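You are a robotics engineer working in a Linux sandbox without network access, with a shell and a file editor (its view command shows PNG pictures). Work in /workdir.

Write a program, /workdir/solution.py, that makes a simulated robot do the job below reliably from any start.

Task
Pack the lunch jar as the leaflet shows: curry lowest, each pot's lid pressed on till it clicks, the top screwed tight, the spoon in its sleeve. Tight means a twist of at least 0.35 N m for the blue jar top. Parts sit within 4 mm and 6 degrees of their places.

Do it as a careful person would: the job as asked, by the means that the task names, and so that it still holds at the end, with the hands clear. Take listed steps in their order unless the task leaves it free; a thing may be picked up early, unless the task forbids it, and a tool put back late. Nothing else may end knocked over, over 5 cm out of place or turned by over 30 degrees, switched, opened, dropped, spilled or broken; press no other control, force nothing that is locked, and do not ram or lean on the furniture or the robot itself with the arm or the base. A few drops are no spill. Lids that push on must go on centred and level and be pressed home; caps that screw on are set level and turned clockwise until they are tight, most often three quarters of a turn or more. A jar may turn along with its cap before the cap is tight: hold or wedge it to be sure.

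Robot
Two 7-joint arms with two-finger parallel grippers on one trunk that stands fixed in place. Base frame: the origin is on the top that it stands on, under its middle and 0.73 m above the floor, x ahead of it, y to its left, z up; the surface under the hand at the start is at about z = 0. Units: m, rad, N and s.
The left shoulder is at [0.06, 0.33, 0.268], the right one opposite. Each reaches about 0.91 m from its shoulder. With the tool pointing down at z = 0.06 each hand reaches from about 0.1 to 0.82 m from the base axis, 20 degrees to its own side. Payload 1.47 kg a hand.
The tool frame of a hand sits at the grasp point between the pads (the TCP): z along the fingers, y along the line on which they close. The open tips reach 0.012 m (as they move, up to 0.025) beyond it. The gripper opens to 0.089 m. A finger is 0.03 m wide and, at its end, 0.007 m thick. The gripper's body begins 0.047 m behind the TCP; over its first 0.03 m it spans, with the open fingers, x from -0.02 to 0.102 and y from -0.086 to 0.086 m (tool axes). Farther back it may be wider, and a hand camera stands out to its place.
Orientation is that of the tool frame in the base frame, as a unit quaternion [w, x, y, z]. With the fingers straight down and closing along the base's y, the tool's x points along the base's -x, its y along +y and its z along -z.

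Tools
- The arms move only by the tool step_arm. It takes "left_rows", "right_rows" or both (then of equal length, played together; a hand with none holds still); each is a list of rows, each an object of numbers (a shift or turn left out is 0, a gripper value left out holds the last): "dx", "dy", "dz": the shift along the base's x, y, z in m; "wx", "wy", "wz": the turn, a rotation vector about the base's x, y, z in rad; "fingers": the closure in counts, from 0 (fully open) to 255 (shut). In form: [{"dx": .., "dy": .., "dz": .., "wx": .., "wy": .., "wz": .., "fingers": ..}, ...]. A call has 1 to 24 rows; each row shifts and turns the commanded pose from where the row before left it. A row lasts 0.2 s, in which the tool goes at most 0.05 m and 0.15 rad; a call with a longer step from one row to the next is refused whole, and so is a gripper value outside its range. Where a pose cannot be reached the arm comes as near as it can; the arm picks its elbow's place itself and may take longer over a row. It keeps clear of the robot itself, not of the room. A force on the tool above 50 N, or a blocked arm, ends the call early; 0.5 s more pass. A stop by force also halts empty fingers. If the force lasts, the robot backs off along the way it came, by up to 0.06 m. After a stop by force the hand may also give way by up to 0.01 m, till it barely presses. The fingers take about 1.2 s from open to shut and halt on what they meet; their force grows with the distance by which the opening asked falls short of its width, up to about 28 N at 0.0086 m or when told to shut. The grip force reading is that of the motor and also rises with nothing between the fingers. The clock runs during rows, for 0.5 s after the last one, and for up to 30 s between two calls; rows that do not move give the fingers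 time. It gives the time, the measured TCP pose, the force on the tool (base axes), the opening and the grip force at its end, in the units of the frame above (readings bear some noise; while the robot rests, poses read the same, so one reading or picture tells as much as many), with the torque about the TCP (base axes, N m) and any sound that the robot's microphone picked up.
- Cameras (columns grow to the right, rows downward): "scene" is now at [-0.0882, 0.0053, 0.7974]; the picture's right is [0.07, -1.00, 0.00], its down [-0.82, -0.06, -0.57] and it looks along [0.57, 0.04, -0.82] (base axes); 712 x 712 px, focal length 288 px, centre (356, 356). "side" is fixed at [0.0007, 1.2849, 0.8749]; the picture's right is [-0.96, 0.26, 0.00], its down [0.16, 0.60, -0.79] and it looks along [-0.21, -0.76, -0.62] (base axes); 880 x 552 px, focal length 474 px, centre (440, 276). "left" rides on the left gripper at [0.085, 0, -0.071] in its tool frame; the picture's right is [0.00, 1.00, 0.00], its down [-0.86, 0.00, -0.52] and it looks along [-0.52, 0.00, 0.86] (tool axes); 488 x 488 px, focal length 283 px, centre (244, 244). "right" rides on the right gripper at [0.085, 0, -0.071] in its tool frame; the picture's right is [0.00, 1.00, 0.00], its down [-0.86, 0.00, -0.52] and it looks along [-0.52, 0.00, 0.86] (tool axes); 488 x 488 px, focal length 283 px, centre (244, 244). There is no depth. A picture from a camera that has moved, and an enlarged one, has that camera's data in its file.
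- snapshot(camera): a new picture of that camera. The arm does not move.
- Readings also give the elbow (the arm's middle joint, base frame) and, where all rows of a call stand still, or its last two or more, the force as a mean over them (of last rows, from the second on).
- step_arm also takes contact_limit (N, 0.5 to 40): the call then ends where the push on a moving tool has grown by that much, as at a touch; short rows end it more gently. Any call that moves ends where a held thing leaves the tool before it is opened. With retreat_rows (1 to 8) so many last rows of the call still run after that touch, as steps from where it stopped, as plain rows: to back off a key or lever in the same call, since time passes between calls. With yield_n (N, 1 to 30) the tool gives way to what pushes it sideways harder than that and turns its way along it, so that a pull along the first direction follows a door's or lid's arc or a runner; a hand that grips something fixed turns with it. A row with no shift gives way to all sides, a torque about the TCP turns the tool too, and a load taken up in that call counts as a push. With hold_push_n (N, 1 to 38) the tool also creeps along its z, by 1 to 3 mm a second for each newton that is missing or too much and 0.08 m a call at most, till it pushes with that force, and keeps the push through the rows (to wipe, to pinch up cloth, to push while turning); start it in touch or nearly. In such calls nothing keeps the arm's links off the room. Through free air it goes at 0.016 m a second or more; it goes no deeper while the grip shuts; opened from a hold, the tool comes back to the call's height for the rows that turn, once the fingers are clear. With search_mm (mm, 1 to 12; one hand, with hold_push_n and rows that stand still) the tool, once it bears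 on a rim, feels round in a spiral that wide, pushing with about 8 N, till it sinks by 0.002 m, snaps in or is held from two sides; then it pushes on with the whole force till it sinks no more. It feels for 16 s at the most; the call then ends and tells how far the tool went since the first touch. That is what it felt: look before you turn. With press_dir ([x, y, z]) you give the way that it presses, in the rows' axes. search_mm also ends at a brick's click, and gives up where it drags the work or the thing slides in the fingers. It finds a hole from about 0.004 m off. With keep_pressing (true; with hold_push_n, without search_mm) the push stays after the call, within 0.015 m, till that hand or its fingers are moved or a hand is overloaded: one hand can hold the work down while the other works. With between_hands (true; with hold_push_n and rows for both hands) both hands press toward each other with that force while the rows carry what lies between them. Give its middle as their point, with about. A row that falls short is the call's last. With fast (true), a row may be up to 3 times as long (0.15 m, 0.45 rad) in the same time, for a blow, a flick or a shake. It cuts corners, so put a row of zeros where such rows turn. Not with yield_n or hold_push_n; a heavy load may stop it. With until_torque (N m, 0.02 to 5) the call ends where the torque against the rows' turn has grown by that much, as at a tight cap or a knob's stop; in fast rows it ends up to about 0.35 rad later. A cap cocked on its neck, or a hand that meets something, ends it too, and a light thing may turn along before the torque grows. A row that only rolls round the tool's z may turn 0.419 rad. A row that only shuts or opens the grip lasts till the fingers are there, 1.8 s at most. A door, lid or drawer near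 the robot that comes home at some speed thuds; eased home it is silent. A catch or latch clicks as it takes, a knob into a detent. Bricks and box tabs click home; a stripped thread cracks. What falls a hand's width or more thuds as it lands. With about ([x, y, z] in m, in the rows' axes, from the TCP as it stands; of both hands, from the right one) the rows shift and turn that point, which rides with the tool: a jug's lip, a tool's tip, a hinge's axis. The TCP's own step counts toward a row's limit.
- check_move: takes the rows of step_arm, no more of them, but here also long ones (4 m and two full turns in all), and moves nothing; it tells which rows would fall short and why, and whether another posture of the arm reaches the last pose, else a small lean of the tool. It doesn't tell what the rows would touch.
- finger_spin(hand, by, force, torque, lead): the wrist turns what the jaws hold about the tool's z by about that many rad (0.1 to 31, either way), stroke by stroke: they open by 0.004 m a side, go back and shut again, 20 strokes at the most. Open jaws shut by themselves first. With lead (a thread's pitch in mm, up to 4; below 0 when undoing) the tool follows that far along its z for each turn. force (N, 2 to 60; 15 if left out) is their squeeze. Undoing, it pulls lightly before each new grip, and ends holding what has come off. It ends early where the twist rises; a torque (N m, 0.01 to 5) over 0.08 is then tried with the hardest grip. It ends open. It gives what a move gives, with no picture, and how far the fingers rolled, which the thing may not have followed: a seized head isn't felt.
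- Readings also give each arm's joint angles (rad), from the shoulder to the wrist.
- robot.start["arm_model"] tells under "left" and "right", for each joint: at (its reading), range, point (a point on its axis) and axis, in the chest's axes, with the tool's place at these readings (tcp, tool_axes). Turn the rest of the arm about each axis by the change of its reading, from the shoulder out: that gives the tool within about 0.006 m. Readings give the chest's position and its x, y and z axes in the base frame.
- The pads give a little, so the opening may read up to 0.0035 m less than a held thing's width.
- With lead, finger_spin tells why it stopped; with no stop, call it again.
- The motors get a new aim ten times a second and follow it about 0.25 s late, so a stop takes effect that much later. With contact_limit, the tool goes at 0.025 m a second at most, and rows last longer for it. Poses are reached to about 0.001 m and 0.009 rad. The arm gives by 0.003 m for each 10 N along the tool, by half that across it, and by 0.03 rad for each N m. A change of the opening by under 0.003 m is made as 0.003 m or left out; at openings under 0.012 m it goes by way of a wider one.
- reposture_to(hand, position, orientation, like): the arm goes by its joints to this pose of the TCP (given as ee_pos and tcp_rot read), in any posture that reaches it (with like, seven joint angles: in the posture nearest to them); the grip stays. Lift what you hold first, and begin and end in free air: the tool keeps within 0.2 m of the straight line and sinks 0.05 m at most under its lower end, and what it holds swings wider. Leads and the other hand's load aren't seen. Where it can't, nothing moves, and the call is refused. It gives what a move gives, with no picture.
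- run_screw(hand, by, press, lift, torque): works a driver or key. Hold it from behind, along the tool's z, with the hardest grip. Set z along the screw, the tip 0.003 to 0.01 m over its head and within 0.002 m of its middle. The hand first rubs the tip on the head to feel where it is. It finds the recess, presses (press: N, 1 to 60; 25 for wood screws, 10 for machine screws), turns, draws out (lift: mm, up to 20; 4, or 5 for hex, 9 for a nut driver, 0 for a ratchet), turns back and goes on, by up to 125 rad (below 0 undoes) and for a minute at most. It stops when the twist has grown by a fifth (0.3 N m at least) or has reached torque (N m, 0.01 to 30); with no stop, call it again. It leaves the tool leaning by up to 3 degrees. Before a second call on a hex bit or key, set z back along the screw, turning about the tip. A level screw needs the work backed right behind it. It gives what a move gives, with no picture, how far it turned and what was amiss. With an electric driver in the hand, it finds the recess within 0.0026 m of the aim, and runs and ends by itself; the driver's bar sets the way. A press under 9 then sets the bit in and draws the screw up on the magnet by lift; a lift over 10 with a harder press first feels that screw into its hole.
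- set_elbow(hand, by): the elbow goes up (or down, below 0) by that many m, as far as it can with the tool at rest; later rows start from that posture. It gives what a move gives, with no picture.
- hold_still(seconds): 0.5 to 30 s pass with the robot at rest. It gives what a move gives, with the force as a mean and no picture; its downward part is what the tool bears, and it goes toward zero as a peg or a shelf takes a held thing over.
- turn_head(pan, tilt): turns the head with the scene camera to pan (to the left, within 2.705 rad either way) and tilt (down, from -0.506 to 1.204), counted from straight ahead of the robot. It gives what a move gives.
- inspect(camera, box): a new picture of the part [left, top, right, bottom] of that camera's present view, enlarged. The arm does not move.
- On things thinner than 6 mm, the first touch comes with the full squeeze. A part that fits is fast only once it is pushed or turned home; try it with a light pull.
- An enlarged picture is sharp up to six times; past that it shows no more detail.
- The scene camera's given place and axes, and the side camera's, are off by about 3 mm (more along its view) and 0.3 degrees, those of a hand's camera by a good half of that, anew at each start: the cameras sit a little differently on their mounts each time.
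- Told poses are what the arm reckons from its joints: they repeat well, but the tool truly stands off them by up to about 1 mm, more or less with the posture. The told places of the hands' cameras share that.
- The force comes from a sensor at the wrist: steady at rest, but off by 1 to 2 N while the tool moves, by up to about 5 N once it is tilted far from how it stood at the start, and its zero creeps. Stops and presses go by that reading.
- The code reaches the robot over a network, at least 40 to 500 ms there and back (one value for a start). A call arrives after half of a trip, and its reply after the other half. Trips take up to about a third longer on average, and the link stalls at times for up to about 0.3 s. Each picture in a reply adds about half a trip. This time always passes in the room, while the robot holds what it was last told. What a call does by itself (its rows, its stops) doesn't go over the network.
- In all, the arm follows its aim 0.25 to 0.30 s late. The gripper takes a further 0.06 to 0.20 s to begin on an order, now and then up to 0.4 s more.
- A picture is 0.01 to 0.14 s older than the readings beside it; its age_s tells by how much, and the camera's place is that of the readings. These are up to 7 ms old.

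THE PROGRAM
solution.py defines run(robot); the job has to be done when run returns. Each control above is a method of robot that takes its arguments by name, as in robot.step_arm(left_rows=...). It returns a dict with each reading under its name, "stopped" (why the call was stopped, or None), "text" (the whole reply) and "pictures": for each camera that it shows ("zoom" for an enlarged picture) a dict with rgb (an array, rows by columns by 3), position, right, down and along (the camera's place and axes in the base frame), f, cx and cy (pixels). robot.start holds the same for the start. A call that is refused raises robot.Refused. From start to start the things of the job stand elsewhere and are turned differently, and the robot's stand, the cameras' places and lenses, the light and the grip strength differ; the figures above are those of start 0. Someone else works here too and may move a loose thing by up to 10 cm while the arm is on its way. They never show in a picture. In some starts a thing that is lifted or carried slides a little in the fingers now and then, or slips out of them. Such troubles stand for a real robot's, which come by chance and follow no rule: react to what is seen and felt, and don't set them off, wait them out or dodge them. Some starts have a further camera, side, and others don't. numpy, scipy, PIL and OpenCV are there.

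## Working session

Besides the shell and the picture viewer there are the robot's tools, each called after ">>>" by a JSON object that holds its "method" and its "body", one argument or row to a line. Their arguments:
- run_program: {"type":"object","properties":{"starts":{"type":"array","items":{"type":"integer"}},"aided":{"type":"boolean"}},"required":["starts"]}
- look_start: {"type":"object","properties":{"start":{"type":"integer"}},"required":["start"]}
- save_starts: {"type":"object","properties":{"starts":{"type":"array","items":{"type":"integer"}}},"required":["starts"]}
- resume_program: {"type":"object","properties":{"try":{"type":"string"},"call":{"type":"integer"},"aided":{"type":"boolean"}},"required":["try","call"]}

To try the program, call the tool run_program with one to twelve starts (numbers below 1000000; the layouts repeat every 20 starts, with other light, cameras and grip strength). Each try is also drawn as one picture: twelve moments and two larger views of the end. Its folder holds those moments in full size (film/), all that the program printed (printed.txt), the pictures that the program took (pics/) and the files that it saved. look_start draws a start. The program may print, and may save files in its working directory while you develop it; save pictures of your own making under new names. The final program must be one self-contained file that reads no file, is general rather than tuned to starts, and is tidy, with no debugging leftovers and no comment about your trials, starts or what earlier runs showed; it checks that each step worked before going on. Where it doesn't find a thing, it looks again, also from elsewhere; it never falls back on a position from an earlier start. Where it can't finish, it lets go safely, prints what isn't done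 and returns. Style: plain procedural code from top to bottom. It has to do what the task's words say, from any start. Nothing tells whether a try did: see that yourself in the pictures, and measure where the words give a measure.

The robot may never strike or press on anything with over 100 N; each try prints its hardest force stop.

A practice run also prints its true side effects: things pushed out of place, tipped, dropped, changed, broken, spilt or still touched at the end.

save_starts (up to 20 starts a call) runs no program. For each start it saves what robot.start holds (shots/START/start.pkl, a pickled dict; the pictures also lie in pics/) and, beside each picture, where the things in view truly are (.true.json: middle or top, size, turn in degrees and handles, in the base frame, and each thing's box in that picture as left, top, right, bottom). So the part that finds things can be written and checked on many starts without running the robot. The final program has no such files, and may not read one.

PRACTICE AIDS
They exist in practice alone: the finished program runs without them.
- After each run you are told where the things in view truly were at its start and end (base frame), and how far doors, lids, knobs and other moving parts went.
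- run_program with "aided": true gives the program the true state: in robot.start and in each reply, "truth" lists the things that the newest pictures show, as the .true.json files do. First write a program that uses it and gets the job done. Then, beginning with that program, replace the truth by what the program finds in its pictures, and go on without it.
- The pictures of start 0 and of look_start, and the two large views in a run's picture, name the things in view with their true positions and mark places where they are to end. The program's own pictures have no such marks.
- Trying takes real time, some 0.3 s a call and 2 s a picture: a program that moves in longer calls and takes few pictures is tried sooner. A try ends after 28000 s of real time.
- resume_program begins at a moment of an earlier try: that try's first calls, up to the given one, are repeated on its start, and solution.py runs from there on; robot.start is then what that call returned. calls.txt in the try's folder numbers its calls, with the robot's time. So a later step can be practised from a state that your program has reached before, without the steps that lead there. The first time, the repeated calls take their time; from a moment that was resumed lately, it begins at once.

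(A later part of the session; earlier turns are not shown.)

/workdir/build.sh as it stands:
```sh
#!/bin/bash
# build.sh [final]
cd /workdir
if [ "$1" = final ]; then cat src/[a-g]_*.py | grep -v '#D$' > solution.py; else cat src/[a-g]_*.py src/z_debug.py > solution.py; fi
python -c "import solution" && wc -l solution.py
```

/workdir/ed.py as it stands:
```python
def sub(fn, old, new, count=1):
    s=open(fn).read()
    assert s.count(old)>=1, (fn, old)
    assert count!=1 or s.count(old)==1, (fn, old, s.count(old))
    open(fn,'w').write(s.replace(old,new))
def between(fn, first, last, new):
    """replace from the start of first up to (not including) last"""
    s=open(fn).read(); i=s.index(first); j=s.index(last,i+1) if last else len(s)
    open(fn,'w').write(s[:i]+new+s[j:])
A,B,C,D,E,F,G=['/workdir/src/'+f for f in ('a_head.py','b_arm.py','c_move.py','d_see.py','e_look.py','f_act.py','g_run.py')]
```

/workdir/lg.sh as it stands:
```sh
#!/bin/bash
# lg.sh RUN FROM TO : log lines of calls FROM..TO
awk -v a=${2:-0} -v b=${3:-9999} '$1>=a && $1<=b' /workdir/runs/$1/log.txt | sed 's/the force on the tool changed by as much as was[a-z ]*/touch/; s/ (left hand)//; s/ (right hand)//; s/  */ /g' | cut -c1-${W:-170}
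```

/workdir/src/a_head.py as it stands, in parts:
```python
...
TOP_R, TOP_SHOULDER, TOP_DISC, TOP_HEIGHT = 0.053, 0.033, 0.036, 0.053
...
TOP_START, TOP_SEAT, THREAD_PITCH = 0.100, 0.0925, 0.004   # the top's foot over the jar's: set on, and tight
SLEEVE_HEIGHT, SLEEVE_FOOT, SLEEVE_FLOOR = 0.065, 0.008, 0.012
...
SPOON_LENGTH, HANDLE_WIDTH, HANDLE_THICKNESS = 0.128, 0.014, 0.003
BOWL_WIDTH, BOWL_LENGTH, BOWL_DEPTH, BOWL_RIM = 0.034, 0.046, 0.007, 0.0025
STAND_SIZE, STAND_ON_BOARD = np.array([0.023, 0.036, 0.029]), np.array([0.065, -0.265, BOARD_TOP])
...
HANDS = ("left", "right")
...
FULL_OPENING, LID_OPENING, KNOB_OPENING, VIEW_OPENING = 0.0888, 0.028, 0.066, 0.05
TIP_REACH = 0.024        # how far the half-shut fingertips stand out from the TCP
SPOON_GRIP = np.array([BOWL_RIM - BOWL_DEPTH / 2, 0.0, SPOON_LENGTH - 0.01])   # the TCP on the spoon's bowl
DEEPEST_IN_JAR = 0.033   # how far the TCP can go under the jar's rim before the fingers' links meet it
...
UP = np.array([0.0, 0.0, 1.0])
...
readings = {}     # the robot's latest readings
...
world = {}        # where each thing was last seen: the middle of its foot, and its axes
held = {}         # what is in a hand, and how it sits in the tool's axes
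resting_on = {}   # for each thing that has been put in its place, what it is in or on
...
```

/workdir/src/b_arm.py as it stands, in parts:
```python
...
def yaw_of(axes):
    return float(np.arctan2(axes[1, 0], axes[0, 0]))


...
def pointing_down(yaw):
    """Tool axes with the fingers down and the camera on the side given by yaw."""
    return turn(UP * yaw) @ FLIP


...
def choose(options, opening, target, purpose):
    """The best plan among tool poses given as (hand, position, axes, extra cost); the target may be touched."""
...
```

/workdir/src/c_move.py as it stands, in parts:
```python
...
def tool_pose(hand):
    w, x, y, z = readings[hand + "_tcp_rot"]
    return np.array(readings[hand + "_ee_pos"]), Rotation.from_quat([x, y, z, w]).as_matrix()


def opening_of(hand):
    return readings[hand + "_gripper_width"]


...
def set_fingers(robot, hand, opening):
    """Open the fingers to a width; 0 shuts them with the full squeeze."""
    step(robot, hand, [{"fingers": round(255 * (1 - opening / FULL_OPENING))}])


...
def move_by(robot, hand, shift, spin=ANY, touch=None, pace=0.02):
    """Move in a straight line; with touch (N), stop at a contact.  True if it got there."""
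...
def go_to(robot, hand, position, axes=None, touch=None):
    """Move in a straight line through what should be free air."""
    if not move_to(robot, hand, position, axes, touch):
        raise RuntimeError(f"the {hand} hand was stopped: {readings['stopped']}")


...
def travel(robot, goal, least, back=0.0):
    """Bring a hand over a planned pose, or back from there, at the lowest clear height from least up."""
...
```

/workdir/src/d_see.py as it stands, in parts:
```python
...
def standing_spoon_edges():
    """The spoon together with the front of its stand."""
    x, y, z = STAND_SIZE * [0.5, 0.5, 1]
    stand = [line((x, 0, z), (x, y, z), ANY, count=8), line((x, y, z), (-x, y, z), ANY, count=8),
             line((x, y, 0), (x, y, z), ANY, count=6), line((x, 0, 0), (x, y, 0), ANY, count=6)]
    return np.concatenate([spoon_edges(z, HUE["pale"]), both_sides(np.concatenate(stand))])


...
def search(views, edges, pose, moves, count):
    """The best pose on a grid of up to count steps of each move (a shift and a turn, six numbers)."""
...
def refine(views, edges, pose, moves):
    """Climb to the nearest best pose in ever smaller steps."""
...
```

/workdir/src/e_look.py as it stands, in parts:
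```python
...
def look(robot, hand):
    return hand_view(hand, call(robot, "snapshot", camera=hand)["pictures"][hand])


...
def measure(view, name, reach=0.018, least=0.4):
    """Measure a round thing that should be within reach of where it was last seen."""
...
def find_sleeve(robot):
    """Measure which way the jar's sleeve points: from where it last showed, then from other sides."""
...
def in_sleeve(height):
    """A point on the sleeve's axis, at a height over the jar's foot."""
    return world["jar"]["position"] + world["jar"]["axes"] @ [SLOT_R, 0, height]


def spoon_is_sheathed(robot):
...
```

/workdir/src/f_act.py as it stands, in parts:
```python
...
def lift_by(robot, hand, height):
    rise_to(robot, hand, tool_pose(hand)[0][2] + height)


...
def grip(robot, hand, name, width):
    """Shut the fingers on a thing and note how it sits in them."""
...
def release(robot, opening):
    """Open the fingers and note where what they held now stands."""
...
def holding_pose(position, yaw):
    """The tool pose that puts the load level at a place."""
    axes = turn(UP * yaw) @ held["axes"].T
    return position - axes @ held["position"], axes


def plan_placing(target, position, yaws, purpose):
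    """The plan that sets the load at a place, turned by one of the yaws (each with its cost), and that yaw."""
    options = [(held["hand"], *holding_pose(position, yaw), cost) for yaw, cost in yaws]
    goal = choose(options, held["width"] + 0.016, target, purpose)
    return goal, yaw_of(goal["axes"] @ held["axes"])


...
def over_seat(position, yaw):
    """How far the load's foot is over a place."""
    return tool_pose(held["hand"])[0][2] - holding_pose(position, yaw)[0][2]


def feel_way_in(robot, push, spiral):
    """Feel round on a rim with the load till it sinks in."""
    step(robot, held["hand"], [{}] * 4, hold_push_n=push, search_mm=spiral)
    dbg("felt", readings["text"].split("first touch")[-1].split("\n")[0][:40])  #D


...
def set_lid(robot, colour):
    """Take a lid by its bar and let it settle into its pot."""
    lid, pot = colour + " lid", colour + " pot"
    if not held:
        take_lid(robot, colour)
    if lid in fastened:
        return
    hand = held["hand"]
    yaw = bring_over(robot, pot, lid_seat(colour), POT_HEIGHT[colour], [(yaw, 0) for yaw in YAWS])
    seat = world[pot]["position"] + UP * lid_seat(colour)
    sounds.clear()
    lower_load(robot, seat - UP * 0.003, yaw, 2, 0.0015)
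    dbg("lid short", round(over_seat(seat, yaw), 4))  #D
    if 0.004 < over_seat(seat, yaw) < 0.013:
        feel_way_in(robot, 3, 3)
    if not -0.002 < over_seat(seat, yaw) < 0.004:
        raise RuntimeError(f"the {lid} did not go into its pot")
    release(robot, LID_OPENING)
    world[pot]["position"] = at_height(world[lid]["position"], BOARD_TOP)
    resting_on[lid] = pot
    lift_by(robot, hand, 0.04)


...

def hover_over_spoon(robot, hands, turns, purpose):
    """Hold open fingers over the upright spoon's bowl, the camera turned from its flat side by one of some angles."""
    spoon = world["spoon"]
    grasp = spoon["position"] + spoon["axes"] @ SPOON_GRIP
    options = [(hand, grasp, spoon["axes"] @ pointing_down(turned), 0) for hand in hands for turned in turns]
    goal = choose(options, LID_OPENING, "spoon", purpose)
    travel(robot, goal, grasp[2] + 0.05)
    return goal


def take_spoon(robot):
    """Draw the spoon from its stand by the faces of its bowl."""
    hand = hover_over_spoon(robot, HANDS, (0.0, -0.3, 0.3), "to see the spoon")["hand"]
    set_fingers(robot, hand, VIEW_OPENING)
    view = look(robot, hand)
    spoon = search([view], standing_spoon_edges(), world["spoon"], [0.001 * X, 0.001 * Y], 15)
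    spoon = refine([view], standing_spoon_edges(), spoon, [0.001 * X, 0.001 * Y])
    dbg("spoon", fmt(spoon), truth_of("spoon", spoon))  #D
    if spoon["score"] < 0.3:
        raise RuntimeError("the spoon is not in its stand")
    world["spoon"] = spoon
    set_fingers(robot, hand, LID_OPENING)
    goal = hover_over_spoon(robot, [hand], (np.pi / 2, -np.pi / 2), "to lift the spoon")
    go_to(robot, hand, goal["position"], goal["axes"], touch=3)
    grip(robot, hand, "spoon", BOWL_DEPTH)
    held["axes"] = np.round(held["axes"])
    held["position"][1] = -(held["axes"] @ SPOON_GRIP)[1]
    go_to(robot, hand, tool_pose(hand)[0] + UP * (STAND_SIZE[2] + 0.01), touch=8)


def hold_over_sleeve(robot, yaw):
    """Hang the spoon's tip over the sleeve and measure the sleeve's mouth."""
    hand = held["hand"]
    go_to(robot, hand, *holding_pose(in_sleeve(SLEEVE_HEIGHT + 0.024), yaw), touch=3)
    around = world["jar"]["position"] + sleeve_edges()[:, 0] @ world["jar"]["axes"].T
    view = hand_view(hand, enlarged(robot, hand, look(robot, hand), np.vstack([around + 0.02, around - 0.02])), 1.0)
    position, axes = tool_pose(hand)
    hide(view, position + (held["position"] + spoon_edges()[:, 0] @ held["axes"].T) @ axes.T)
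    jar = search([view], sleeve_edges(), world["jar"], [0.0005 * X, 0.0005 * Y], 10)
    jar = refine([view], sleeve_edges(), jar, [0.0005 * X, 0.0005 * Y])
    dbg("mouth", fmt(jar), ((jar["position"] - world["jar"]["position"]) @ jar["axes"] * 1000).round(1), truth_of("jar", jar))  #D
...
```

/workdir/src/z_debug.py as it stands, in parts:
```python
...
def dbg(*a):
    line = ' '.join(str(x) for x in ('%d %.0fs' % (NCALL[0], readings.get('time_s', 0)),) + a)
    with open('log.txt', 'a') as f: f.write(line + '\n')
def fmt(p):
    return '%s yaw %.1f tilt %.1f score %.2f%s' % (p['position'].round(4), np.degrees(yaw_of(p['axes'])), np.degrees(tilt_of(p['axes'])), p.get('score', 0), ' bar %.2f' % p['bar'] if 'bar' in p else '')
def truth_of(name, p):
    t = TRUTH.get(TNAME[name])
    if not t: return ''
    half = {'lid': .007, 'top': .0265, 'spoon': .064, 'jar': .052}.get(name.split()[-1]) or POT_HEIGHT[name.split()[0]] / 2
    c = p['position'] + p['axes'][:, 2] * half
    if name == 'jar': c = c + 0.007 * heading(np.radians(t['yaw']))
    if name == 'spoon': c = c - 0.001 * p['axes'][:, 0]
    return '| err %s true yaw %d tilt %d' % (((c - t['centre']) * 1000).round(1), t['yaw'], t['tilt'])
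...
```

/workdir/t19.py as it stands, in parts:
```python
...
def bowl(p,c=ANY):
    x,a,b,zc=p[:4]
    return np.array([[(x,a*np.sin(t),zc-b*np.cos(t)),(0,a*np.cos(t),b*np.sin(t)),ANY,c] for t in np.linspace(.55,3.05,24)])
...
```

```bash
cd /workdir && ls -d runs/* | sed 's/_start.*//' | sort | uniq -c | tail -22 | tr '\n' ' '; echo; grep -H -E "TROUBLE" runs/*/log.txt | sed 's/runs.//; s/.log.txt//' | cut -c1-120; cat slides.py
```

```text
      8 runs/016       4 runs/017       4 runs/018       1 runs/019       1 runs/020       4 runs/021       1 runs/022       1 runs/023       3 runs/024       1 runs/025       4 runs/026       1 runs/027       1 runs/028       8 runs/029       1 runs/030       1 runs/031       1 runs/032       1 runs/033       8 runs/034       1 runs/035       1 runs/036       1 runs/037 
021_start0:0 0s TROUBLE reposture_to was refused: it found no way there; nothing moved
021_start0:102 180s TROUBLE the green lid lies askew on the green pot
021_start0:121 212s TROUBLE not to be seen: green pot
021_start0:138 244s TROUBLE not to be seen: green pot
021_start0:155 279s TROUBLE not to be seen: green pot
021_start0:172 312s TROUBLE not to be seen: green pot
021_start102:38 68s TROUBLE the right hand was stopped: stopped in row 5 (right hand): the held thing left the tool; the
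021_start102:59 105s TROUBLE the right hand fell short
021_start102:60 106s TROUBLE the right hand fell short
021_start102:61 107s TROUBLE the right hand fell short
021_start102:62 108s TROUBLE the right hand fell short
021_start102:63 108s TROUBLE the right hand fell short
021_start112:156 282s TROUBLE the red lid lies askew on the red pot
021_start112:175 317s TROUBLE not to be seen: red pot
021_start112:192 350s TROUBLE not to be seen: red pot
021_start112:209 384s TROUBLE not to be seen: red pot
021_start112:226 415s TROUBLE not to be seen: red pot
021_start112:243 449s TROUBLE not to be seen: red pot
021_start114:47 78s TROUBLE the yellow lid lies askew on the yellow pot
021_start114:66 113s TROUBLE not to be seen: yellow pot
021_start114:83 148s TROUBLE not to be seen: yellow pot
021_start114:100 185s TROUBLE not to be seen: yellow pot
021_start114:117 217s TROUBLE not to be seen: yellow pot
021_start114:134 251s TROUBLE not to be seen: yellow pot
024_start0:174 300s TROUBLE the red lid did not click
024_start0:266 472s TROUBLE the top did not get tight
024_start0:326 574s TROUBLE the top did not get tight
024_start0:336 589s TROUBLE the top is not where it was
024_start112:84 155s TROUBLE the green lid slipped from the fingers
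024_start112:210 384s TROUBLE the jar is not where it was
024_start112:215 390s TROUBLE the jar is not where it was
024_start112:220 396s TROUBLE the jar is not where it was
024_start114:117 190s TROUBLE the green lid slipped from the fingers
024_start114:274 454s TROUBLE the top did not get tight
024_start114:334 547s TROUBLE the top did not get tight
024_start114:344 561s TROUBLE the top is not where it was
026_start0:135 236s TROUBLE the red lid is not where it was
026_start0:141 244s TROUBLE no hand has room to lift the red lid
026_start0:144 247s TROUBLE no hand has room to lift the red lid
026_start0:147 250s TROUBLE no hand has room to lift the red lid
026_start112:126 240s TROUBLE the green pot caught in the jar
026_start112:205 380s TROUBLE the top slipped from the fingers
026_start114:194 302s TROUBLE the top does not sit right in the fingers
026_start114:195 303s TROUBLE the top slipped from the fingers
026_start114:269 432s TROUBLE the spoon is not in its stand
026_start114:285 456s TROUBLE the spoon is not in its stand
029_start101:202 364s TROUBLE the top caught on the jar's rim
029_start109:145 236s TROUBLE the red lid slipped from the fingers
029_start109:209 332s TROUBLE the top is not where it was
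029_start110:192 422s TROUBLE the top slipped from the fingers
029_start110:209 454s TROUBLE the top slipped from the fingers
029_start110:311 695s TROUBLE the spoon slipped from the fingers
029_start110:327 728s TROUBLE the spoon is not in its stand
029_start110:338 745s TROUBLE the spoon is not in its stand
029_start110:350 764s TROUBLE the spoon is not in its stand
029_start111:102 157s TROUBLE the green lid is not where it was
029_start111:111 168s TROUBLE the green lid is not where it was
029_start111:132 203s TROUBLE the green lid is not where it was
029_start113:91 159s TROUBLE the green lid slipped from the fingers
029_start113:155 261s TROUBLE the red lid is not where it was
029_start115:27 58s TROUBLE the right hand was stopped: right hand out of reach, approached as far as the arm can
029_start115:39 82s TROUBLE the right hand was stopped: right hand out of reach, approached as far as the arm can
029_start115:235 467s TROUBLE the top caught on the jar's rim
034_start118:28 46s TROUBLE the yellow lid is not where it was
import re,sys,glob,numpy as np
tot=0
for pat in sys.argv[1:]:
  for f in sorted(glob.glob('runs/%s*/log.txt'%pat)):
    prev=None; out=[]; T=0
    for l in open(f):
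        w=l.split()
        if len(w)<3: continue
        if w[2]=='weight' or 'to lift' in l: prev=None
        if 'slipped' in l: out.append('SLIP %s@%s(%s)'%(' '.join(w[4:6]),w[0],w[1]))
        if 'not where' in l: out.append('moved? %s@%s'%(' '.join(w[4:6]),w[0]))
        m=re.search(r'load (\D+)([\d.]+) \[([^\]]*)\] tilt \[([^\]]*)\] w ([\d.]+)',l)
        if not m: continue
        cur=(m.group(1),np.array(m.group(3).split(),float),np.array(m.group(4).split(),float),float(m.group(5)),int(w[1][:-1]))
        if prev and prev[0]==cur[0]:
            T+=cur[4]-prev[4]; d=cur[1]-prev[1]; a=cur[2]-prev[2]
            if np.abs(d).max()>2.2 or np.abs(a).max()>2.5 or abs(cur[3]-prev[3])>.0009: out.append('%s@%s(%s) d%s a%s w%.1f'%(cur[0],w[0],w[1],d.round(0),a.round(0),1e3*(cur[3]-prev[3])))
        prev=cur
    print(f.split('/')[1],T,'; '.join(out))
```

```bash
cd /workdir && python slides.py 021 024 026 029 | cut -c1-260; W=150 ./lg.sh 029_start110 185 212; W=150 ./lg.sh 029_start110 296 312
```

```text
021_start0 30 
021_start102 0 
021_start112 50 red lid @144(264s) d[-1. -0.  6.] a[7. 1.] w0.0
021_start114 13 
024_start0 70 moved? top is@336
024_start112 76 SLIP green lid@84(155s); moved? jar is@210; moved? jar is@215; top @220(396s) d[ 0. -0.  1.] a[-3. -1.] w-0.3; moved? jar is@220
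024_start114 66 SLIP green lid@117(190s); moved? top is@344
026_start0 39 moved? red lid@135
026_start102 85 yellow lid @43(77s) d[-0.  0.  4.] a[0. 0.] w0.0; spoon @267(445s) d[-2.  0. -0.] a[2. 0.] w0.0
026_start112 108 green lid @123(235s) d[-2. -0. -0.] a[6. 1.] w0.0; green lid @133(247s) d[ 1. -0.  1.] a[-4.  0.] w0.0; red lid @157(289s) d[-1. -1.  5.] a[1. 0.] w0.0; SLIP top slipped@205(380s); spoon @292(556s) d[-3.  0.  2.] a[2. 0.] w0.0
026_start114 66 SLIP top slipped@195(303s)
029_start101 103 spoon @270(497s) d[-3.  0.  3.] a[1. 0.] w0.0
029_start103 79 
029_start104 85 
029_start109 82 SLIP red lid@145(236s); red lid @165(265s) d[0. 0. 4.] a[-0. -0.] w0.0; moved? top is@209
029_start110 147 SLIP top slipped@192(422s); SLIP top slipped@209(454s); spoon @288(621s) d[-3. -0. -2.] a[2. 0.] w0.0; spoon @298(650s) d[ 3.  0. -4.] a[-0. -0.] w-1.7; spoon @301(653s) d[-1.  0.  3.] a[ 1. -0.] w0.0; spoon @308(679s) d[ 3.  0. -1.] a[-1. -0.
029_start111 74 moved? green lid@102; moved? green lid@111; moved? green lid@132
029_start113 84 SLIP green lid@91(159s); moved? red lid@155
029_start115 132 green lid @115(234s) d[ 0. -0.  3.] a[1. 0.] w0.0; red lid @176(348s) d[0. 0. 3.] a[1. 1.] w0.0
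187 411s measure top [ 0.4175 -0.1762 0.0143] yaw 0.0 tilt 0.0 score 0.99 moved [-1.6 0.8 2.3] | err [ 0.5 -0.2 1.8] true yaw -89 tilt 0
189 415s measure top [ 0.4175 -0.1763 0.0138] yaw 0.0 tilt 0.0 score 1.01 moved [-0. -0.1 -0.4] | err [ 0.5 -0.3 1.3] true yaw -89 tilt 0
192 422s TROUBLE the top slipped from the fingers
193 423s step_arm ['stopped in row 1: the held thing left the tool; the commanded pose '] [0.4174, -0.1765, 0.1049] [0.1, 0.9, 0.5] 0.0
199 431s found top [ 0.4194 -0.1771 0.012 ] yaw 0.0 tilt 0.0 score 1.13 | err [ 2.4 -1.1 -0.5] true yaw -88 tilt 0
199 431s found red lid [ 0.3431 -0.0416 0.1211] yaw -87.4 tilt 1.4 score 1.07 | err [ 0.2 -0.6 0.1] true yaw -87 tilt 0
199 431s plan to lift the top right 0.4 [ 0.4 0.02 0. 2.53 0. 0.59 -0.12] tilt 0
202 439s measure top [ 0.4178 -0.1766 0.0139] yaw 0.0 tilt 0.0 score 0.99 moved [-1.6 0.6 1.9] | err [ 0.8 -0.6 1.4] true yaw -88 tilt 0
204 443s measure top [ 0.4176 -0.1771 0.0137] yaw 0.0 tilt 0.0 score 1.00 moved [-0.2 -0.5 -0.2] | err [ 0.6 -1.1 1.2] true yaw -88 tilt 0
208 450s load top 1.00 [ 0.1 0.3 60.4] tilt [0.3 0.1] w 0.0475 | err [0.4 0.1 1.9] true yaw -88 tilt 0
208 450s plan to place the top right 0.1 [ 0.8 -0.15 0. 2.38 -0. 0.91 -0.25] tilt 0
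209 454s step_arm ['heard: thud', 'stopped in row 7: the held thing left the tool; the commanded pose '] [0.4173, -0.1763, 0.2355] [0.7, 0.5, 0.1] 0.0
209 454s TROUBLE the top slipped from the fingers
298 650s load spoon 0.40 [ -8. -0. 108.] tilt [ 0.2 -0.1] w 0.032 | err [-0.2 -2.3 3.1] true yaw -106 tilt 1
298 650s sleeve [ 0.3415 -0.0398 0.012 ] yaw -89.0 tilt 0.0 score 0.56 | err [-0.5 0.2 -0. ] true yaw -90 tilt 0
301 653s load spoon 0.40 [ -9.1 -0. 111. ] tilt [ 1.1 -0.2] w 0.032 | err [-0. -1.3 0.6] true yaw -106 tilt 1
301 653s sleeve [ 0.3415 -0.0397 0.012 ] yaw -89.0 tilt 0.0 score 0.61 | err [-0.5 0.3 -0. ] true yaw -90 tilt 0
303 658s step_arm ['stopped in row 5: touch'] [0.3423, -0.1069, 0.1891] [0.7, 0.5, 1.4] 0.032
304 676s spoon short 0.0537
308 679s load spoon 0.38 [ -6.4 0.1 109.6] tilt [-0. -0.3] w 0.0307 | err [-0.1 -3. 1.1] true yaw -110 tilt 2
308 679s sleeve [ 0.3414 -0.0402 0.012 ] yaw -89.0 tilt 0.0 score 0.58 | err [-0.6 -0.2 -0. ] true yaw -90 tilt 0
310 685s step_arm ['stopped in row 4: touch'] [0.3428, -0.1064, 0.189] [1.0, -0.1, 1.0] 0.0307
311 695s step_arm ['stopped in row 4: it sank and bears again, or is held from two side'] [0.3414, -0.1047, 0.184] [0.8, 0.6, 1.0] 0.0073
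311 695s TROUBLE the spoon slipped from the fingers
```

```bash
cd /workdir
python - <<'EOF'
from ed import *
sub(F,'''        raise RuntimeError(f"the {lid} did not go into its pot")
    release(robot, LID_OPENING)''','''        raise RuntimeError(f"the {lid} did not go into its pot")
    move_by(robot, hand, UP * 0.0015)
    release(robot, LID_OPENING)''')
sub(A,'''SPOON_GRIP = np.array([BOWL_RIM - BOWL_DEPTH / 2, 0.0, SPOON_LENGTH - 0.01])   # the TCP on the spoon's bowl''',
'''SPOON_GRIP = 0.118       # how far the TCP is from the spoon's tip when the pads hold its bowl''')
between(F,'def hover_over_spoon',None,'''def hover_over_spoon(robot, hands, turns, purpose):
    """Hold open fingers over the upright spoon's bowl, the camera turned from its flat side by one of some angles."""
    spoon = world["spoon"]
    grasp = spoon["position"] + spoon["axes"][:, 2] * SPOON_GRIP
    options = [(hand, grasp, spoon["axes"] @ pointing_down(turned), 0) for hand in hands for turned in turns]
    goal = choose(options, LID_OPENING, "spoon", purpose)
    travel(robot, goal, grasp[2] + 0.05)
    return goal


def take_spoon(robot):
    """Draw the spoon from its stand by the faces of its bowl."""
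    hand = hover_over_spoon(robot, HANDS, (0.0, -0.3, 0.3), "to see the spoon")["hand"]
    set_fingers(robot, hand, VIEW_OPENING)
    view = look(robot, hand)
    spoon = search([view], standing_spoon_edges(), world["spoon"], [0.001 * X, 0.001 * Y], 15)
    spoon = refine([view], standing_spoon_edges(), spoon, [0.001 * X, 0.001 * Y])
    dbg("spoon", fmt(spoon), truth_of("spoon", spoon))  #D
    if spoon["score"] < 0.3:
        raise RuntimeError("the spoon is not in its stand")
    world["spoon"] = spoon
    set_fingers(robot, hand, LID_OPENING)
    goal = hover_over_spoon(robot, [hand], (np.pi / 2, -np.pi / 2), "to lift the spoon")
    go_to(robot, hand, goal["position"], goal["axes"], touch=3)
    grip(robot, hand, "spoon", BOWL_DEPTH)
    held["axes"], held["position"][1] = np.round(held["axes"]), 0.0
    go_to(robot, hand, tool_pose(hand)[0] + UP * (STAND_SIZE[2] + 0.01), touch=8)


def find_slot(robot, yaw):
    """Bring the spoon's tip down into the sleeve's mouth, feeling for it where it meets the rim."""
    hand = held["hand"]
    for aside in (0.0, 0.0, 0.005, -0.005):
        measure(look(robot, hand), "top")
        mouth = in_sleeve(SLEEVE_HEIGHT) + world["jar"]["axes"][:, 1] * aside
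        go_to(robot, hand, *holding_pose(mouth + UP * 0.015, yaw), touch=3)
        if move_by(robot, hand, -UP * 0.023, touch=1.5, pace=0.0012):
            return
        touched = over_seat(mouth, yaw)
        dbg("touched", round(touched, 4))  #D
        feel_way_in(robot, 2, 4)
        if over_seat(mouth, yaw) < touched - 0.005:
            return
        lift_by(robot, hand, 0.025)
    raise RuntimeError("the spoon does not go into the sleeve")


def sheathe_spoon(robot):
    """Put the spoon's handle in the sleeve, the dome of its bowl toward the jar."""
    if not held:
        find_sleeve(robot)
        take_spoon(robot)
    hand, yaws = held["hand"], [(yaw_of(world["jar"]["axes"]), 0)]
    lowest = TOP_SEAT + TOP_DISC + 0.004 + TIP_REACH - SPOON_GRIP   # the fingertips stay over the top
    goal, yaw = plan_placing("jar", in_sleeve(lowest), yaws, "to place the spoon")
    travel(robot, goal, goal["position"][2] + SLEEVE_HEIGHT - lowest + 0.035)
    find_slot(robot, yaw)
    move_by(robot, hand, -UP * over_seat(in_sleeve(lowest), yaw), touch=3, pace=0.003)
    release(robot, 0.015)
    dbg("sheathed0", truth_of("spoon", (look(robot, hand), world["spoon"])[1]))  #D
    set_fingers(robot, hand, 0.0)   # a pinch at the end of its bowl sets the spoon square in the slot
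    dbg("pinch", opening_of(hand), readings[hand + "_wrist_force"], tool_pose(hand)[0])  #D
    set_fingers(robot, hand, 0.015)
    lift_by(robot, hand, 0.04)
    if not spoon_is_sheathed(robot):
        raise RuntimeError("the spoon is not in its sleeve")
    resting_on["spoon"] = "jar"
''')
EOF
./build.sh
```

```text
1350 solution.py
```

>>> {"method": "run_program", "body": {
  "starts": [140,141,142,143,144,145,146,147,148,149,150,151],
  "aided": true
}}

```text
start 140: the program ran to its end; ended at 487 s after 288 calls; force stops 0; side effects: none; picture: runs/038_start140/film.png
truly, at the start (base frame, m): lunch jar middle [0.265, -0.007, 0.064], turned -90.0 degrees; yellow curry pot middle [0.235, 0.125, 0.032], turned -90.0 degrees; green rice pot middle [0.355, 0.134, 0.03], turned 89.0 degrees; red relish pot middle [0.235, -0.145, 0.025], turned -90.0 degrees; lunch spoon middle [0.365, -0.264, 0.076], turned -90.0 degrees; yellow pot lid middle [0.235, 0.25, 0.019], turned -90.0 degrees; green pot lid middle [0.371, 0.268, 0.019], turned 39.0 degrees; red pot lid middle [0.235, -0.268, 0.019], turned -90.0 degrees; blue jar top middle [0.379, -0.156, 0.039], turned 175.0 degrees; lunch jar leaflet middle [0.567, 0.284, 0.133], turned -92.0 degrees; hand mill leaflet middle [0.577, -0.22, 0.133], turned -90.0 degrees; beech board middle [0.3, 0.0, 0.021], turned -90.0 degrees
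truly, at the end (base frame, m): lunch jar middle [0.265, -0.005, 0.064], turned -92.0 degrees; yellow curry pot middle [0.265, 0.003, 0.04], turned -92.0 degrees; green rice pot middle [0.266, 0.002, 0.082], turned -3.0 degrees; red relish pot middle [0.265, 0.002, 0.117], turned -93.0 degrees; lunch spoon middle [0.262, -0.056, 0.088], turned -92.0 degrees; yellow pot lid middle [0.265, 0.003, 0.057], turned -93.0 degrees; green pot lid middle [0.266, 0.002, 0.097], turned -92.0 degrees; red pot lid middle [0.265, 0.002, 0.127], turned -92.0 degrees; blue jar top middle [0.265, 0.002, 0.131], turned -157.0 degrees
Trouble: the green lid is not where it was

start 141: the program ran to its end; ended at 544 s after 294 calls; force stops 0; side effects: none; picture: runs/038_start141/film.png
truly, at the start (base frame, m): lunch jar middle [0.339, -0.062, 0.064], turned -165.0 degrees; yellow curry pot middle [0.235, 0.075, 0.032], turned -90.0 degrees; green rice pot middle [0.415, 0.067, 0.03], turned 93.0 degrees; red relish pot middle [0.235, -0.195, 0.025], turned -90.0 degrees; lunch spoon middle [0.365, -0.314, 0.076], turned -90.0 degrees; yellow pot lid middle [0.245, 0.252, 0.019], turned 59.0 degrees; green pot lid middle [0.414, 0.243, 0.019], turned -91.0 degrees; red pot lid middle [0.267, -0.351, 0.019], turned 6.0 degrees; blue jar top middle [0.391, -0.198, 0.039], turned -84.0 degrees; lunch jar leaflet middle [0.577, 0.17, 0.133], turned -90.0 degrees; beech board middle [0.3, -0.05, 0.021], turned -90.0 degrees; hand mill leaflet middle [0.577, -0.27, 0.133], turned -90.0 degrees
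truly, at the end (base frame, m): lunch jar middle [0.339, -0.061, 0.064], turned -165.0 degrees; yellow curry pot middle [0.346, -0.059, 0.04], turned -134.0 degrees; green rice pot middle [0.346, -0.06, 0.082], turned 48.0 degrees; red relish pot middle [0.347, -0.059, 0.117], turned 46.0 degrees; lunch spoon middle [0.288, -0.076, 0.088], turned -163.0 degrees; yellow pot lid middle [0.346, -0.059, 0.057], turned 16.0 degrees; green pot lid middle [0.346, -0.06, 0.097], turned -165.0 degrees; red pot lid middle [0.347, -0.059, 0.127], turned -164.0 degrees; blue jar top middle [0.345, -0.059, 0.131], turned -48.0 degrees
Trouble: the spoon is not in its stand

start 142: the program ran to its end; ended at 497 s after 290 calls; force stops 0; side effects: none; picture: runs/038_start142/film.png
truly, at the start (base frame, m): lunch jar middle [0.315, 0.043, 0.064], turned -90.0 degrees; yellow curry pot middle [0.285, 0.175, 0.032], turned -90.0 degrees; green rice pot middle [0.442, 0.078, 0.03], turned -24.0 degrees; red relish pot middle [0.285, -0.095, 0.025], turned -90.0 degrees; lunch spoon middle [0.415, -0.214, 0.076], turned -90.0 degrees; yellow pot lid middle [0.23, 0.286, 0.019], turned -170.0 degrees; green pot lid middle [0.457, 0.282, 0.019], turned 90.0 degrees; red pot lid middle [0.207, -0.223, 0.016], turned -79.0 degrees; blue jar top middle [0.439, -0.121, 0.039], turned -171.0 degrees; beech board middle [0.35, 0.05, 0.021], turned -90.0 degrees; hand mill leaflet middle [0.627, -0.17, 0.133], turned -90.0 degrees; lunch jar leaflet middle [0.63, 0.314, 0.133], turned -90.0 degrees
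truly, at the end (base frame, m): lunch jar middle [0.314, 0.044, 0.064], turned -92.0 degrees; yellow curry pot middle [0.315, 0.051, 0.04], turned -93.0 degrees; green rice pot middle [0.315, 0.051, 0.082], turned -117.0 degrees; red relish pot middle [0.315, 0.051, 0.117], turned -92.0 degrees; lunch spoon middle [0.312, -0.007, 0.088], turned -92.0 degrees; yellow pot lid middle [0.315, 0.051, 0.057], turned -93.0 degrees; green pot lid middle [0.315, 0.051, 0.097], turned -92.0 degrees; red pot lid middle [0.315, 0.051, 0.127], turned -92.0 degrees; blue jar top middle [0.315, 0.051, 0.131], turned -141.0 degrees
Trouble: the yellow lid is not where it was

start 143: the program ran to its end; ended at 451 s after 277 calls; force stops 0; side effects: none; picture: runs/038_start143/film.png
truly, at the start (base frame, m): lunch jar middle [0.313, 0.042, 0.064], turned -90.0 degrees; yellow curry pot middle [0.283, 0.174, 0.032], turned -90.0 degrees; green rice pot middle [0.448, 0.077, 0.03], turned -123.0 degrees; red relish pot middle [0.283, -0.096, 0.025], turned -90.0 degrees; lunch spoon middle [0.414, -0.215, 0.076], turned -90.0 degrees; yellow pot lid middle [0.266, 0.316, 0.019], turned -124.0 degrees; green pot lid middle [0.442, 0.361, 0.019], turned -137.0 degrees; red pot lid middle [0.237, -0.262, 0.019], turned -139.0 degrees; blue jar top middle [0.413, -0.096, 0.039], turned -90.0 degrees; beech board middle [0.348, 0.049, 0.021], turned -90.0 degrees; hand mill leaflet middle [0.627, -0.17, 0.133], turned -90.0 degrees; lunch jar leaflet middle [0.627, 0.27, 0.133], turned -90.0 degrees
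truly, at the end (base frame, m): lunch jar middle [0.313, 0.044, 0.064], turned -93.0 degrees; yellow curry pot middle [0.313, 0.051, 0.04], turned -93.0 degrees; green rice pot middle [0.313, 0.05, 0.082], turned 114.0 degrees; red relish pot middle [0.313, 0.05, 0.117], turned -93.0 degrees; lunch spoon middle [0.311, -0.008, 0.088], turned -93.0 degrees; yellow pot lid middle [0.313, 0.051, 0.057], turned -93.0 degrees; green pot lid middle [0.313, 0.05, 0.097], turned 87.0 degrees; red pot lid middle [0.313, 0.05, 0.127], turned 87.0 degrees; blue jar top middle [0.313, 0.051, 0.131], turned -55.0 degrees

start 144: the program ran to its end; ended at 464 s after 278 calls; force stops 0; side effects: none; picture: runs/038_start144/film.png
truly, at the start (base frame, m): lunch jar middle [0.265, 0.043, 0.064], turned -90.0 degrees; yellow curry pot middle [0.235, 0.175, 0.032], turned -90.0 degrees; green rice pot middle [0.398, 0.194, 0.03], turned -52.0 degrees; red relish pot middle [0.235, -0.095, 0.025], turned -90.0 degrees; lunch spoon middle [0.365, -0.214, 0.076], turned -90.0 degrees; yellow pot lid middle [0.228, 0.311, 0.019], turned 86.0 degrees; green pot lid middle [0.345, 0.334, 0.019], turned 12.0 degrees; red pot lid middle [0.24, -0.253, 0.019], turned -141.0 degrees; blue jar top middle [0.365, -0.095, 0.039], turned -90.0 degrees; hand mill leaflet middle [0.577, -0.17, 0.133], turned -90.0 degrees; beech board middle [0.3, 0.05, 0.021], turned -90.0 degrees; lunch jar leaflet middle [0.577, 0.27, 0.133], turned -90.0 degrees
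truly, at the end (base frame, m): lunch jar middle [0.265, 0.045, 0.064], turned -92.0 degrees; yellow curry pot middle [0.265, 0.051, 0.04], turned -92.0 degrees; green rice pot middle [0.264, 0.052, 0.082], turned -84.0 degrees; red relish pot middle [0.265, 0.052, 0.117], turned -95.0 degrees; lunch spoon middle [0.263, -0.007, 0.088], turned -92.0 degrees; yellow pot lid middle [0.265, 0.051, 0.057], turned 88.0 degrees; green pot lid middle [0.264, 0.052, 0.097], turned -92.0 degrees; red pot lid middle [0.265, 0.052, 0.127], turned 87.0 degrees; blue jar top middle [0.265, 0.052, 0.131], turned -61.0 degrees

start 145: the program ran to its end; ended at 494 s after 274 calls; force stops 0; side effects: none; picture: runs/038_start145/film.png
truly, at the start (base frame, m): lunch jar middle [0.315, -0.057, 0.064], turned -90.0 degrees; yellow curry pot middle [0.285, 0.075, 0.032], turned -90.0 degrees; green rice pot middle [0.448, -0.055, 0.03], turned -158.0 degrees; red relish pot middle [0.285, -0.195, 0.025], turned -90.0 degrees; lunch spoon middle [0.415, -0.314, 0.076], turned -90.0 degrees; yellow pot lid middle [0.319, 0.247, 0.019], turned -19.0 degrees; green pot lid middle [0.444, 0.274, 0.019], turned 91.0 degrees; red pot lid middle [0.306, -0.352, 0.019], turned -147.0 degrees; blue jar top middle [0.415, -0.195, 0.039], turned -90.0 degrees; hand mill leaflet middle [0.627, -0.27, 0.133], turned -90.0 degrees; beech board middle [0.35, -0.05, 0.021], turned -90.0 degrees; lunch jar leaflet middle [0.627, 0.214, 0.133], turned -92.0 degrees
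truly, at the end (base frame, m): lunch jar middle [0.315, -0.056, 0.064], turned -92.0 degrees; yellow curry pot middle [0.316, -0.048, 0.04], turned -92.0 degrees; green rice pot middle [0.316, -0.05, 0.082], turned 110.0 degrees; red relish pot middle [0.316, -0.048, 0.117], turned -93.0 degrees; lunch spoon middle [0.314, -0.107, 0.088], turned -91.0 degrees; yellow pot lid middle [0.316, -0.048, 0.057], turned 88.0 degrees; green pot lid middle [0.316, -0.05, 0.097], turned -92.0 degrees; red pot lid middle [0.316, -0.048, 0.127], turned -92.0 degrees; blue jar top middle [0.316, -0.049, 0.131], turned -56.0 degrees

start 146: the program ran to its end; ended at 541 s after 283 calls; force stops 0; side effects: none; picture: runs/038_start146/film.png
truly, at the start (base frame, m): lunch jar middle [0.312, -0.067, 0.064], turned -91.0 degrees; yellow curry pot middle [0.283, 0.065, 0.032], turned -91.0 degrees; green rice pot middle [0.445, 0.105, 0.03], turned -15.0 degrees; red relish pot middle [0.28, -0.205, 0.025], turned -91.0 degrees; lunch spoon middle [0.409, -0.325, 0.076], turned -91.0 degrees; yellow pot lid middle [0.247, 0.183, 0.019], turned -158.0 degrees; green pot lid middle [0.413, 0.23, 0.019], turned 87.0 degrees; red pot lid middle [0.326, -0.369, 0.019], turned -173.0 degrees; blue jar top middle [0.453, -0.122, 0.039], turned -87.0 degrees; beech board middle [0.347, -0.06, 0.021], turned -91.0 degrees; lunch jar leaflet middle [0.627, 0.215, 0.133], turned -90.0 degrees; hand mill leaflet middle [0.627, -0.27, 0.133], turned -90.0 degrees
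truly, at the end (base frame, m): lunch jar middle [0.31, -0.066, 0.064], turned -92.0 degrees; yellow curry pot middle [0.31, -0.058, 0.04], turned -93.0 degrees; green rice pot middle [0.309, -0.059, 0.082], turned -23.0 degrees; red relish pot middle [0.31, -0.059, 0.117], turned -63.0 degrees; lunch spoon middle [0.308, -0.12, 0.088], turned -92.0 degrees; yellow pot lid middle [0.31, -0.058, 0.057], turned -93.0 degrees; green pot lid middle [0.309, -0.059, 0.097], turned 87.0 degrees; red pot lid middle [0.31, -0.059, 0.127], turned -93.0 degrees; blue jar top middle [0.31, -0.059, 0.131], turned -52.0 degrees
Trouble: the board is not to be seen
Trouble: the board is not to be seen
Trouble: the green lid is not where it was

start 147: the program ran to its end; ended at 442 s after 268 calls; force stops 0; side effects: none; picture: runs/038_start147/film.png
truly, at the start (base frame, m): lunch jar middle [0.315, -0.057, 0.064], turned -90.0 degrees; yellow curry pot middle [0.285, 0.075, 0.032], turned -90.0 degrees; green rice pot middle [0.441, 0.071, 0.03], turned -90.0 degrees; red relish pot middle [0.285, -0.195, 0.025], turned -90.0 degrees; lunch spoon middle [0.415, -0.314, 0.076], turned -90.0 degrees; yellow pot lid middle [0.278, 0.263, 0.019], turned -35.0 degrees; green pot lid middle [0.436, 0.261, 0.019], turned -164.0 degrees; red pot lid middle [0.294, -0.365, 0.019], turned 39.0 degrees; blue jar top middle [0.439, -0.216, 0.039], turned 70.0 degrees; lunch jar leaflet middle [0.606, 0.205, 0.133], turned -89.0 degrees; beech board middle [0.35, -0.05, 0.021], turned -90.0 degrees; hand mill leaflet middle [0.627, -0.27, 0.133], turned -90.0 degrees
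truly, at the end (base frame, m): lunch jar middle [0.315, -0.057, 0.064], turned -85.0 degrees; yellow curry pot middle [0.314, -0.05, 0.04], turned -85.0 degrees; green rice pot middle [0.314, -0.05, 0.082], turned 5.0 degrees; red relish pot middle [0.315, -0.05, 0.117], turned -84.0 degrees; lunch spoon middle [0.32, -0.109, 0.088], turned -85.0 degrees; yellow pot lid middle [0.314, -0.05, 0.057], turned 95.0 degrees; green pot lid middle [0.314, -0.05, 0.097], turned -85.0 degrees; red pot lid middle [0.315, -0.05, 0.127], turned 95.0 degrees; blue jar top middle [0.315, -0.05, 0.131], turned 111.0 degrees

start 148: the program ran to its end; ended at 467 s after 272 calls; force stops 0; side effects: none; picture: runs/038_start148/film.png
truly, at the start (base frame, m): lunch jar middle [0.315, -0.007, 0.064], turned -90.0 degrees; yellow curry pot middle [0.285, 0.125, 0.032], turned -90.0 degrees; green rice pot middle [0.451, 0.082, 0.03], turned -156.0 degrees; red relish pot middle [0.289, -0.168, 0.025], turned 164.0 degrees; lunch spoon middle [0.415, -0.264, 0.076], turned -90.0 degrees; yellow pot lid middle [0.278, 0.265, 0.019], turned -100.0 degrees; green pot lid middle [0.457, 0.286, 0.019], turned 162.0 degrees; red pot lid middle [0.26, -0.293, 0.019], turned -81.0 degrees; blue jar top middle [0.45, -0.064, 0.039], turned 93.0 degrees; hand mill leaflet middle [0.627, -0.22, 0.133], turned -90.0 degrees; lunch jar leaflet middle [0.627, 0.22, 0.133], turned -90.0 degrees; beech board middle [0.35, 0.0, 0.021], turned -90.0 degrees
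truly, at the end (base frame, m): lunch jar middle [0.316, -0.005, 0.064], turned -88.0 degrees; yellow curry pot middle [0.315, 0.001, 0.04], turned -88.0 degrees; green rice pot middle [0.316, 0.002, 0.082], turned 176.0 degrees; red relish pot middle [0.316, 0.003, 0.117], turned -74.0 degrees; lunch spoon middle [0.317, -0.056, 0.088], turned -88.0 degrees; yellow pot lid middle [0.315, 0.001, 0.057], turned -88.0 degrees; green pot lid middle [0.316, 0.002, 0.097], turned 92.0 degrees; red pot lid middle [0.316, 0.003, 0.127], turned 92.0 degrees; blue jar top middle [0.315, 0.002, 0.131], turned 111.0 degrees

start 149: the program ran to its end; ended at 510 s after 277 calls; force stops 0; side effects: none; picture: runs/038_start149/film.png
truly, at the start (base frame, m): lunch jar middle [0.265, 0.093, 0.064], turned -90.0 degrees; yellow curry pot middle [0.235, 0.225, 0.032], turned -90.0 degrees; green rice pot middle [0.4, 0.202, 0.03], turned -145.0 degrees; red relish pot middle [0.235, -0.045, 0.025], turned -90.0 degrees; lunch spoon middle [0.365, -0.164, 0.076], turned -90.0 degrees; yellow pot lid middle [0.201, 0.408, 0.019], turned -54.0 degrees; green pot lid middle [0.341, 0.417, 0.019], turned -61.0 degrees; red pot lid middle [0.272, -0.182, 0.019], turned -69.0 degrees; blue jar top middle [0.365, -0.045, 0.039], turned -90.0 degrees; hand mill leaflet middle [0.577, -0.12, 0.133], turned -90.0 degrees; lunch jar leaflet middle [0.577, 0.32, 0.133], turned -90.0 degrees; beech board middle [0.3, 0.1, 0.021], turned -90.0 degrees
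truly, at the end (base frame, m): lunch jar middle [0.268, 0.092, 0.064], turned -93.0 degrees; yellow curry pot middle [0.268, 0.099, 0.04], turned -94.0 degrees; green rice pot middle [0.268, 0.099, 0.082], turned -119.0 degrees; red relish pot middle [0.268, 0.099, 0.117], turned -92.0 degrees; lunch spoon middle [0.265, 0.041, 0.088], turned -93.0 degrees; yellow pot lid middle [0.268, 0.099, 0.057], turned -92.0 degrees; green pot lid middle [0.268, 0.099, 0.097], turned -93.0 degrees; red pot lid middle [0.268, 0.1, 0.128], turned -93.0 degrees; blue jar top middle [0.268, 0.099, 0.131], turned -60.0 degrees

start 150: the program ran to its end; ended at 476 s after 283 calls; force stops 0; side effects: none; picture: runs/038_start150/film.png
truly, at the start (base frame, m): lunch jar middle [0.342, -0.048, 0.064], turned -87.0 degrees; yellow curry pot middle [0.283, 0.092, 0.032], turned -89.0 degrees; green rice pot middle [0.413, 0.094, 0.03], turned -89.0 degrees; red relish pot middle [0.287, -0.178, 0.025], turned -89.0 degrees; lunch spoon middle [0.418, -0.296, 0.076], turned -89.0 degrees; yellow pot lid middle [0.282, 0.217, 0.019], turned -89.0 degrees; green pot lid middle [0.432, 0.249, 0.019], turned 108.0 degrees; red pot lid middle [0.216, -0.301, 0.017], turned -121.0 degrees; blue jar top middle [0.417, -0.176, 0.039], turned -89.0 degrees; lunch jar leaflet middle [0.611, 0.186, 0.133], turned -92.0 degrees; beech board middle [0.35, -0.032, 0.021], turned -89.0 degrees; hand mill leaflet middle [0.627, -0.27, 0.133], turned -90.0 degrees
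truly, at the end (base frame, m): lunch jar middle [0.342, -0.047, 0.064], turned -89.0 degrees; yellow curry pot middle [0.343, -0.041, 0.04], turned 151.0 degrees; green rice pot middle [0.342, -0.041, 0.082], turned -118.0 degrees; red relish pot middle [0.342, -0.04, 0.117], turned 0.0 degrees; lunch spoon middle [0.343, -0.1, 0.088], turned -89.0 degrees; yellow pot lid middle [0.343, -0.041, 0.057], turned 90.0 degrees; green pot lid middle [0.342, -0.041, 0.097], turned 91.0 degrees; red pot lid middle [0.342, -0.04, 0.127], turned -90.0 degrees; blue jar top middle [0.342, -0.04, 0.131], turned -57.0 degrees
Trouble: no hand has room to lift the red lid
Trouble: no hand has room to lift the red lid

start 151: the program ran to its end; ended at 439 s after 270 calls; force stops 0; side effects: none; picture: runs/038_start151/film.png
truly, at the start (base frame, m): lunch jar middle [0.338, 0.064, 0.064], turned 8.0 degrees; yellow curry pot middle [0.289, 0.185, 0.032], turned -90.0 degrees; green rice pot middle [0.419, 0.184, 0.03], turned -90.0 degrees; red relish pot middle [0.287, -0.085, 0.025], turned -90.0 degrees; lunch spoon middle [0.416, -0.206, 0.076], turned -90.0 degrees; yellow pot lid middle [0.266, 0.341, 0.019], turned 140.0 degrees; green pot lid middle [0.404, 0.305, 0.019], turned 166.0 degrees; red pot lid middle [0.212, -0.213, 0.017], turned 23.0 degrees; blue jar top middle [0.417, -0.086, 0.039], turned -90.0 degrees; lunch jar leaflet middle [0.625, 0.299, 0.133], turned -88.0 degrees; beech board middle [0.353, 0.059, 0.021], turned -90.0 degrees; hand mill leaflet middle [0.627, -0.17, 0.133], turned -90.0 degrees
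truly, at the end (base frame, m): lunch jar middle [0.338, 0.065, 0.064], turned 8.0 degrees; yellow curry pot middle [0.332, 0.064, 0.04], turned 158.0 degrees; green rice pot middle [0.331, 0.064, 0.082], turned -52.0 degrees; red relish pot middle [0.332, 0.064, 0.117], turned -83.0 degrees; lunch spoon middle [0.389, 0.072, 0.088], turned 8.0 degrees; yellow pot lid middle [0.332, 0.064, 0.057], turned 9.0 degrees; green pot lid middle [0.331, 0.064, 0.097], turned -171.0 degrees; red pot lid middle [0.332, 0.064, 0.127], turned 8.0 degrees; blue jar top middle [0.331, 0.064, 0.131], turned -54.0 degrees
```

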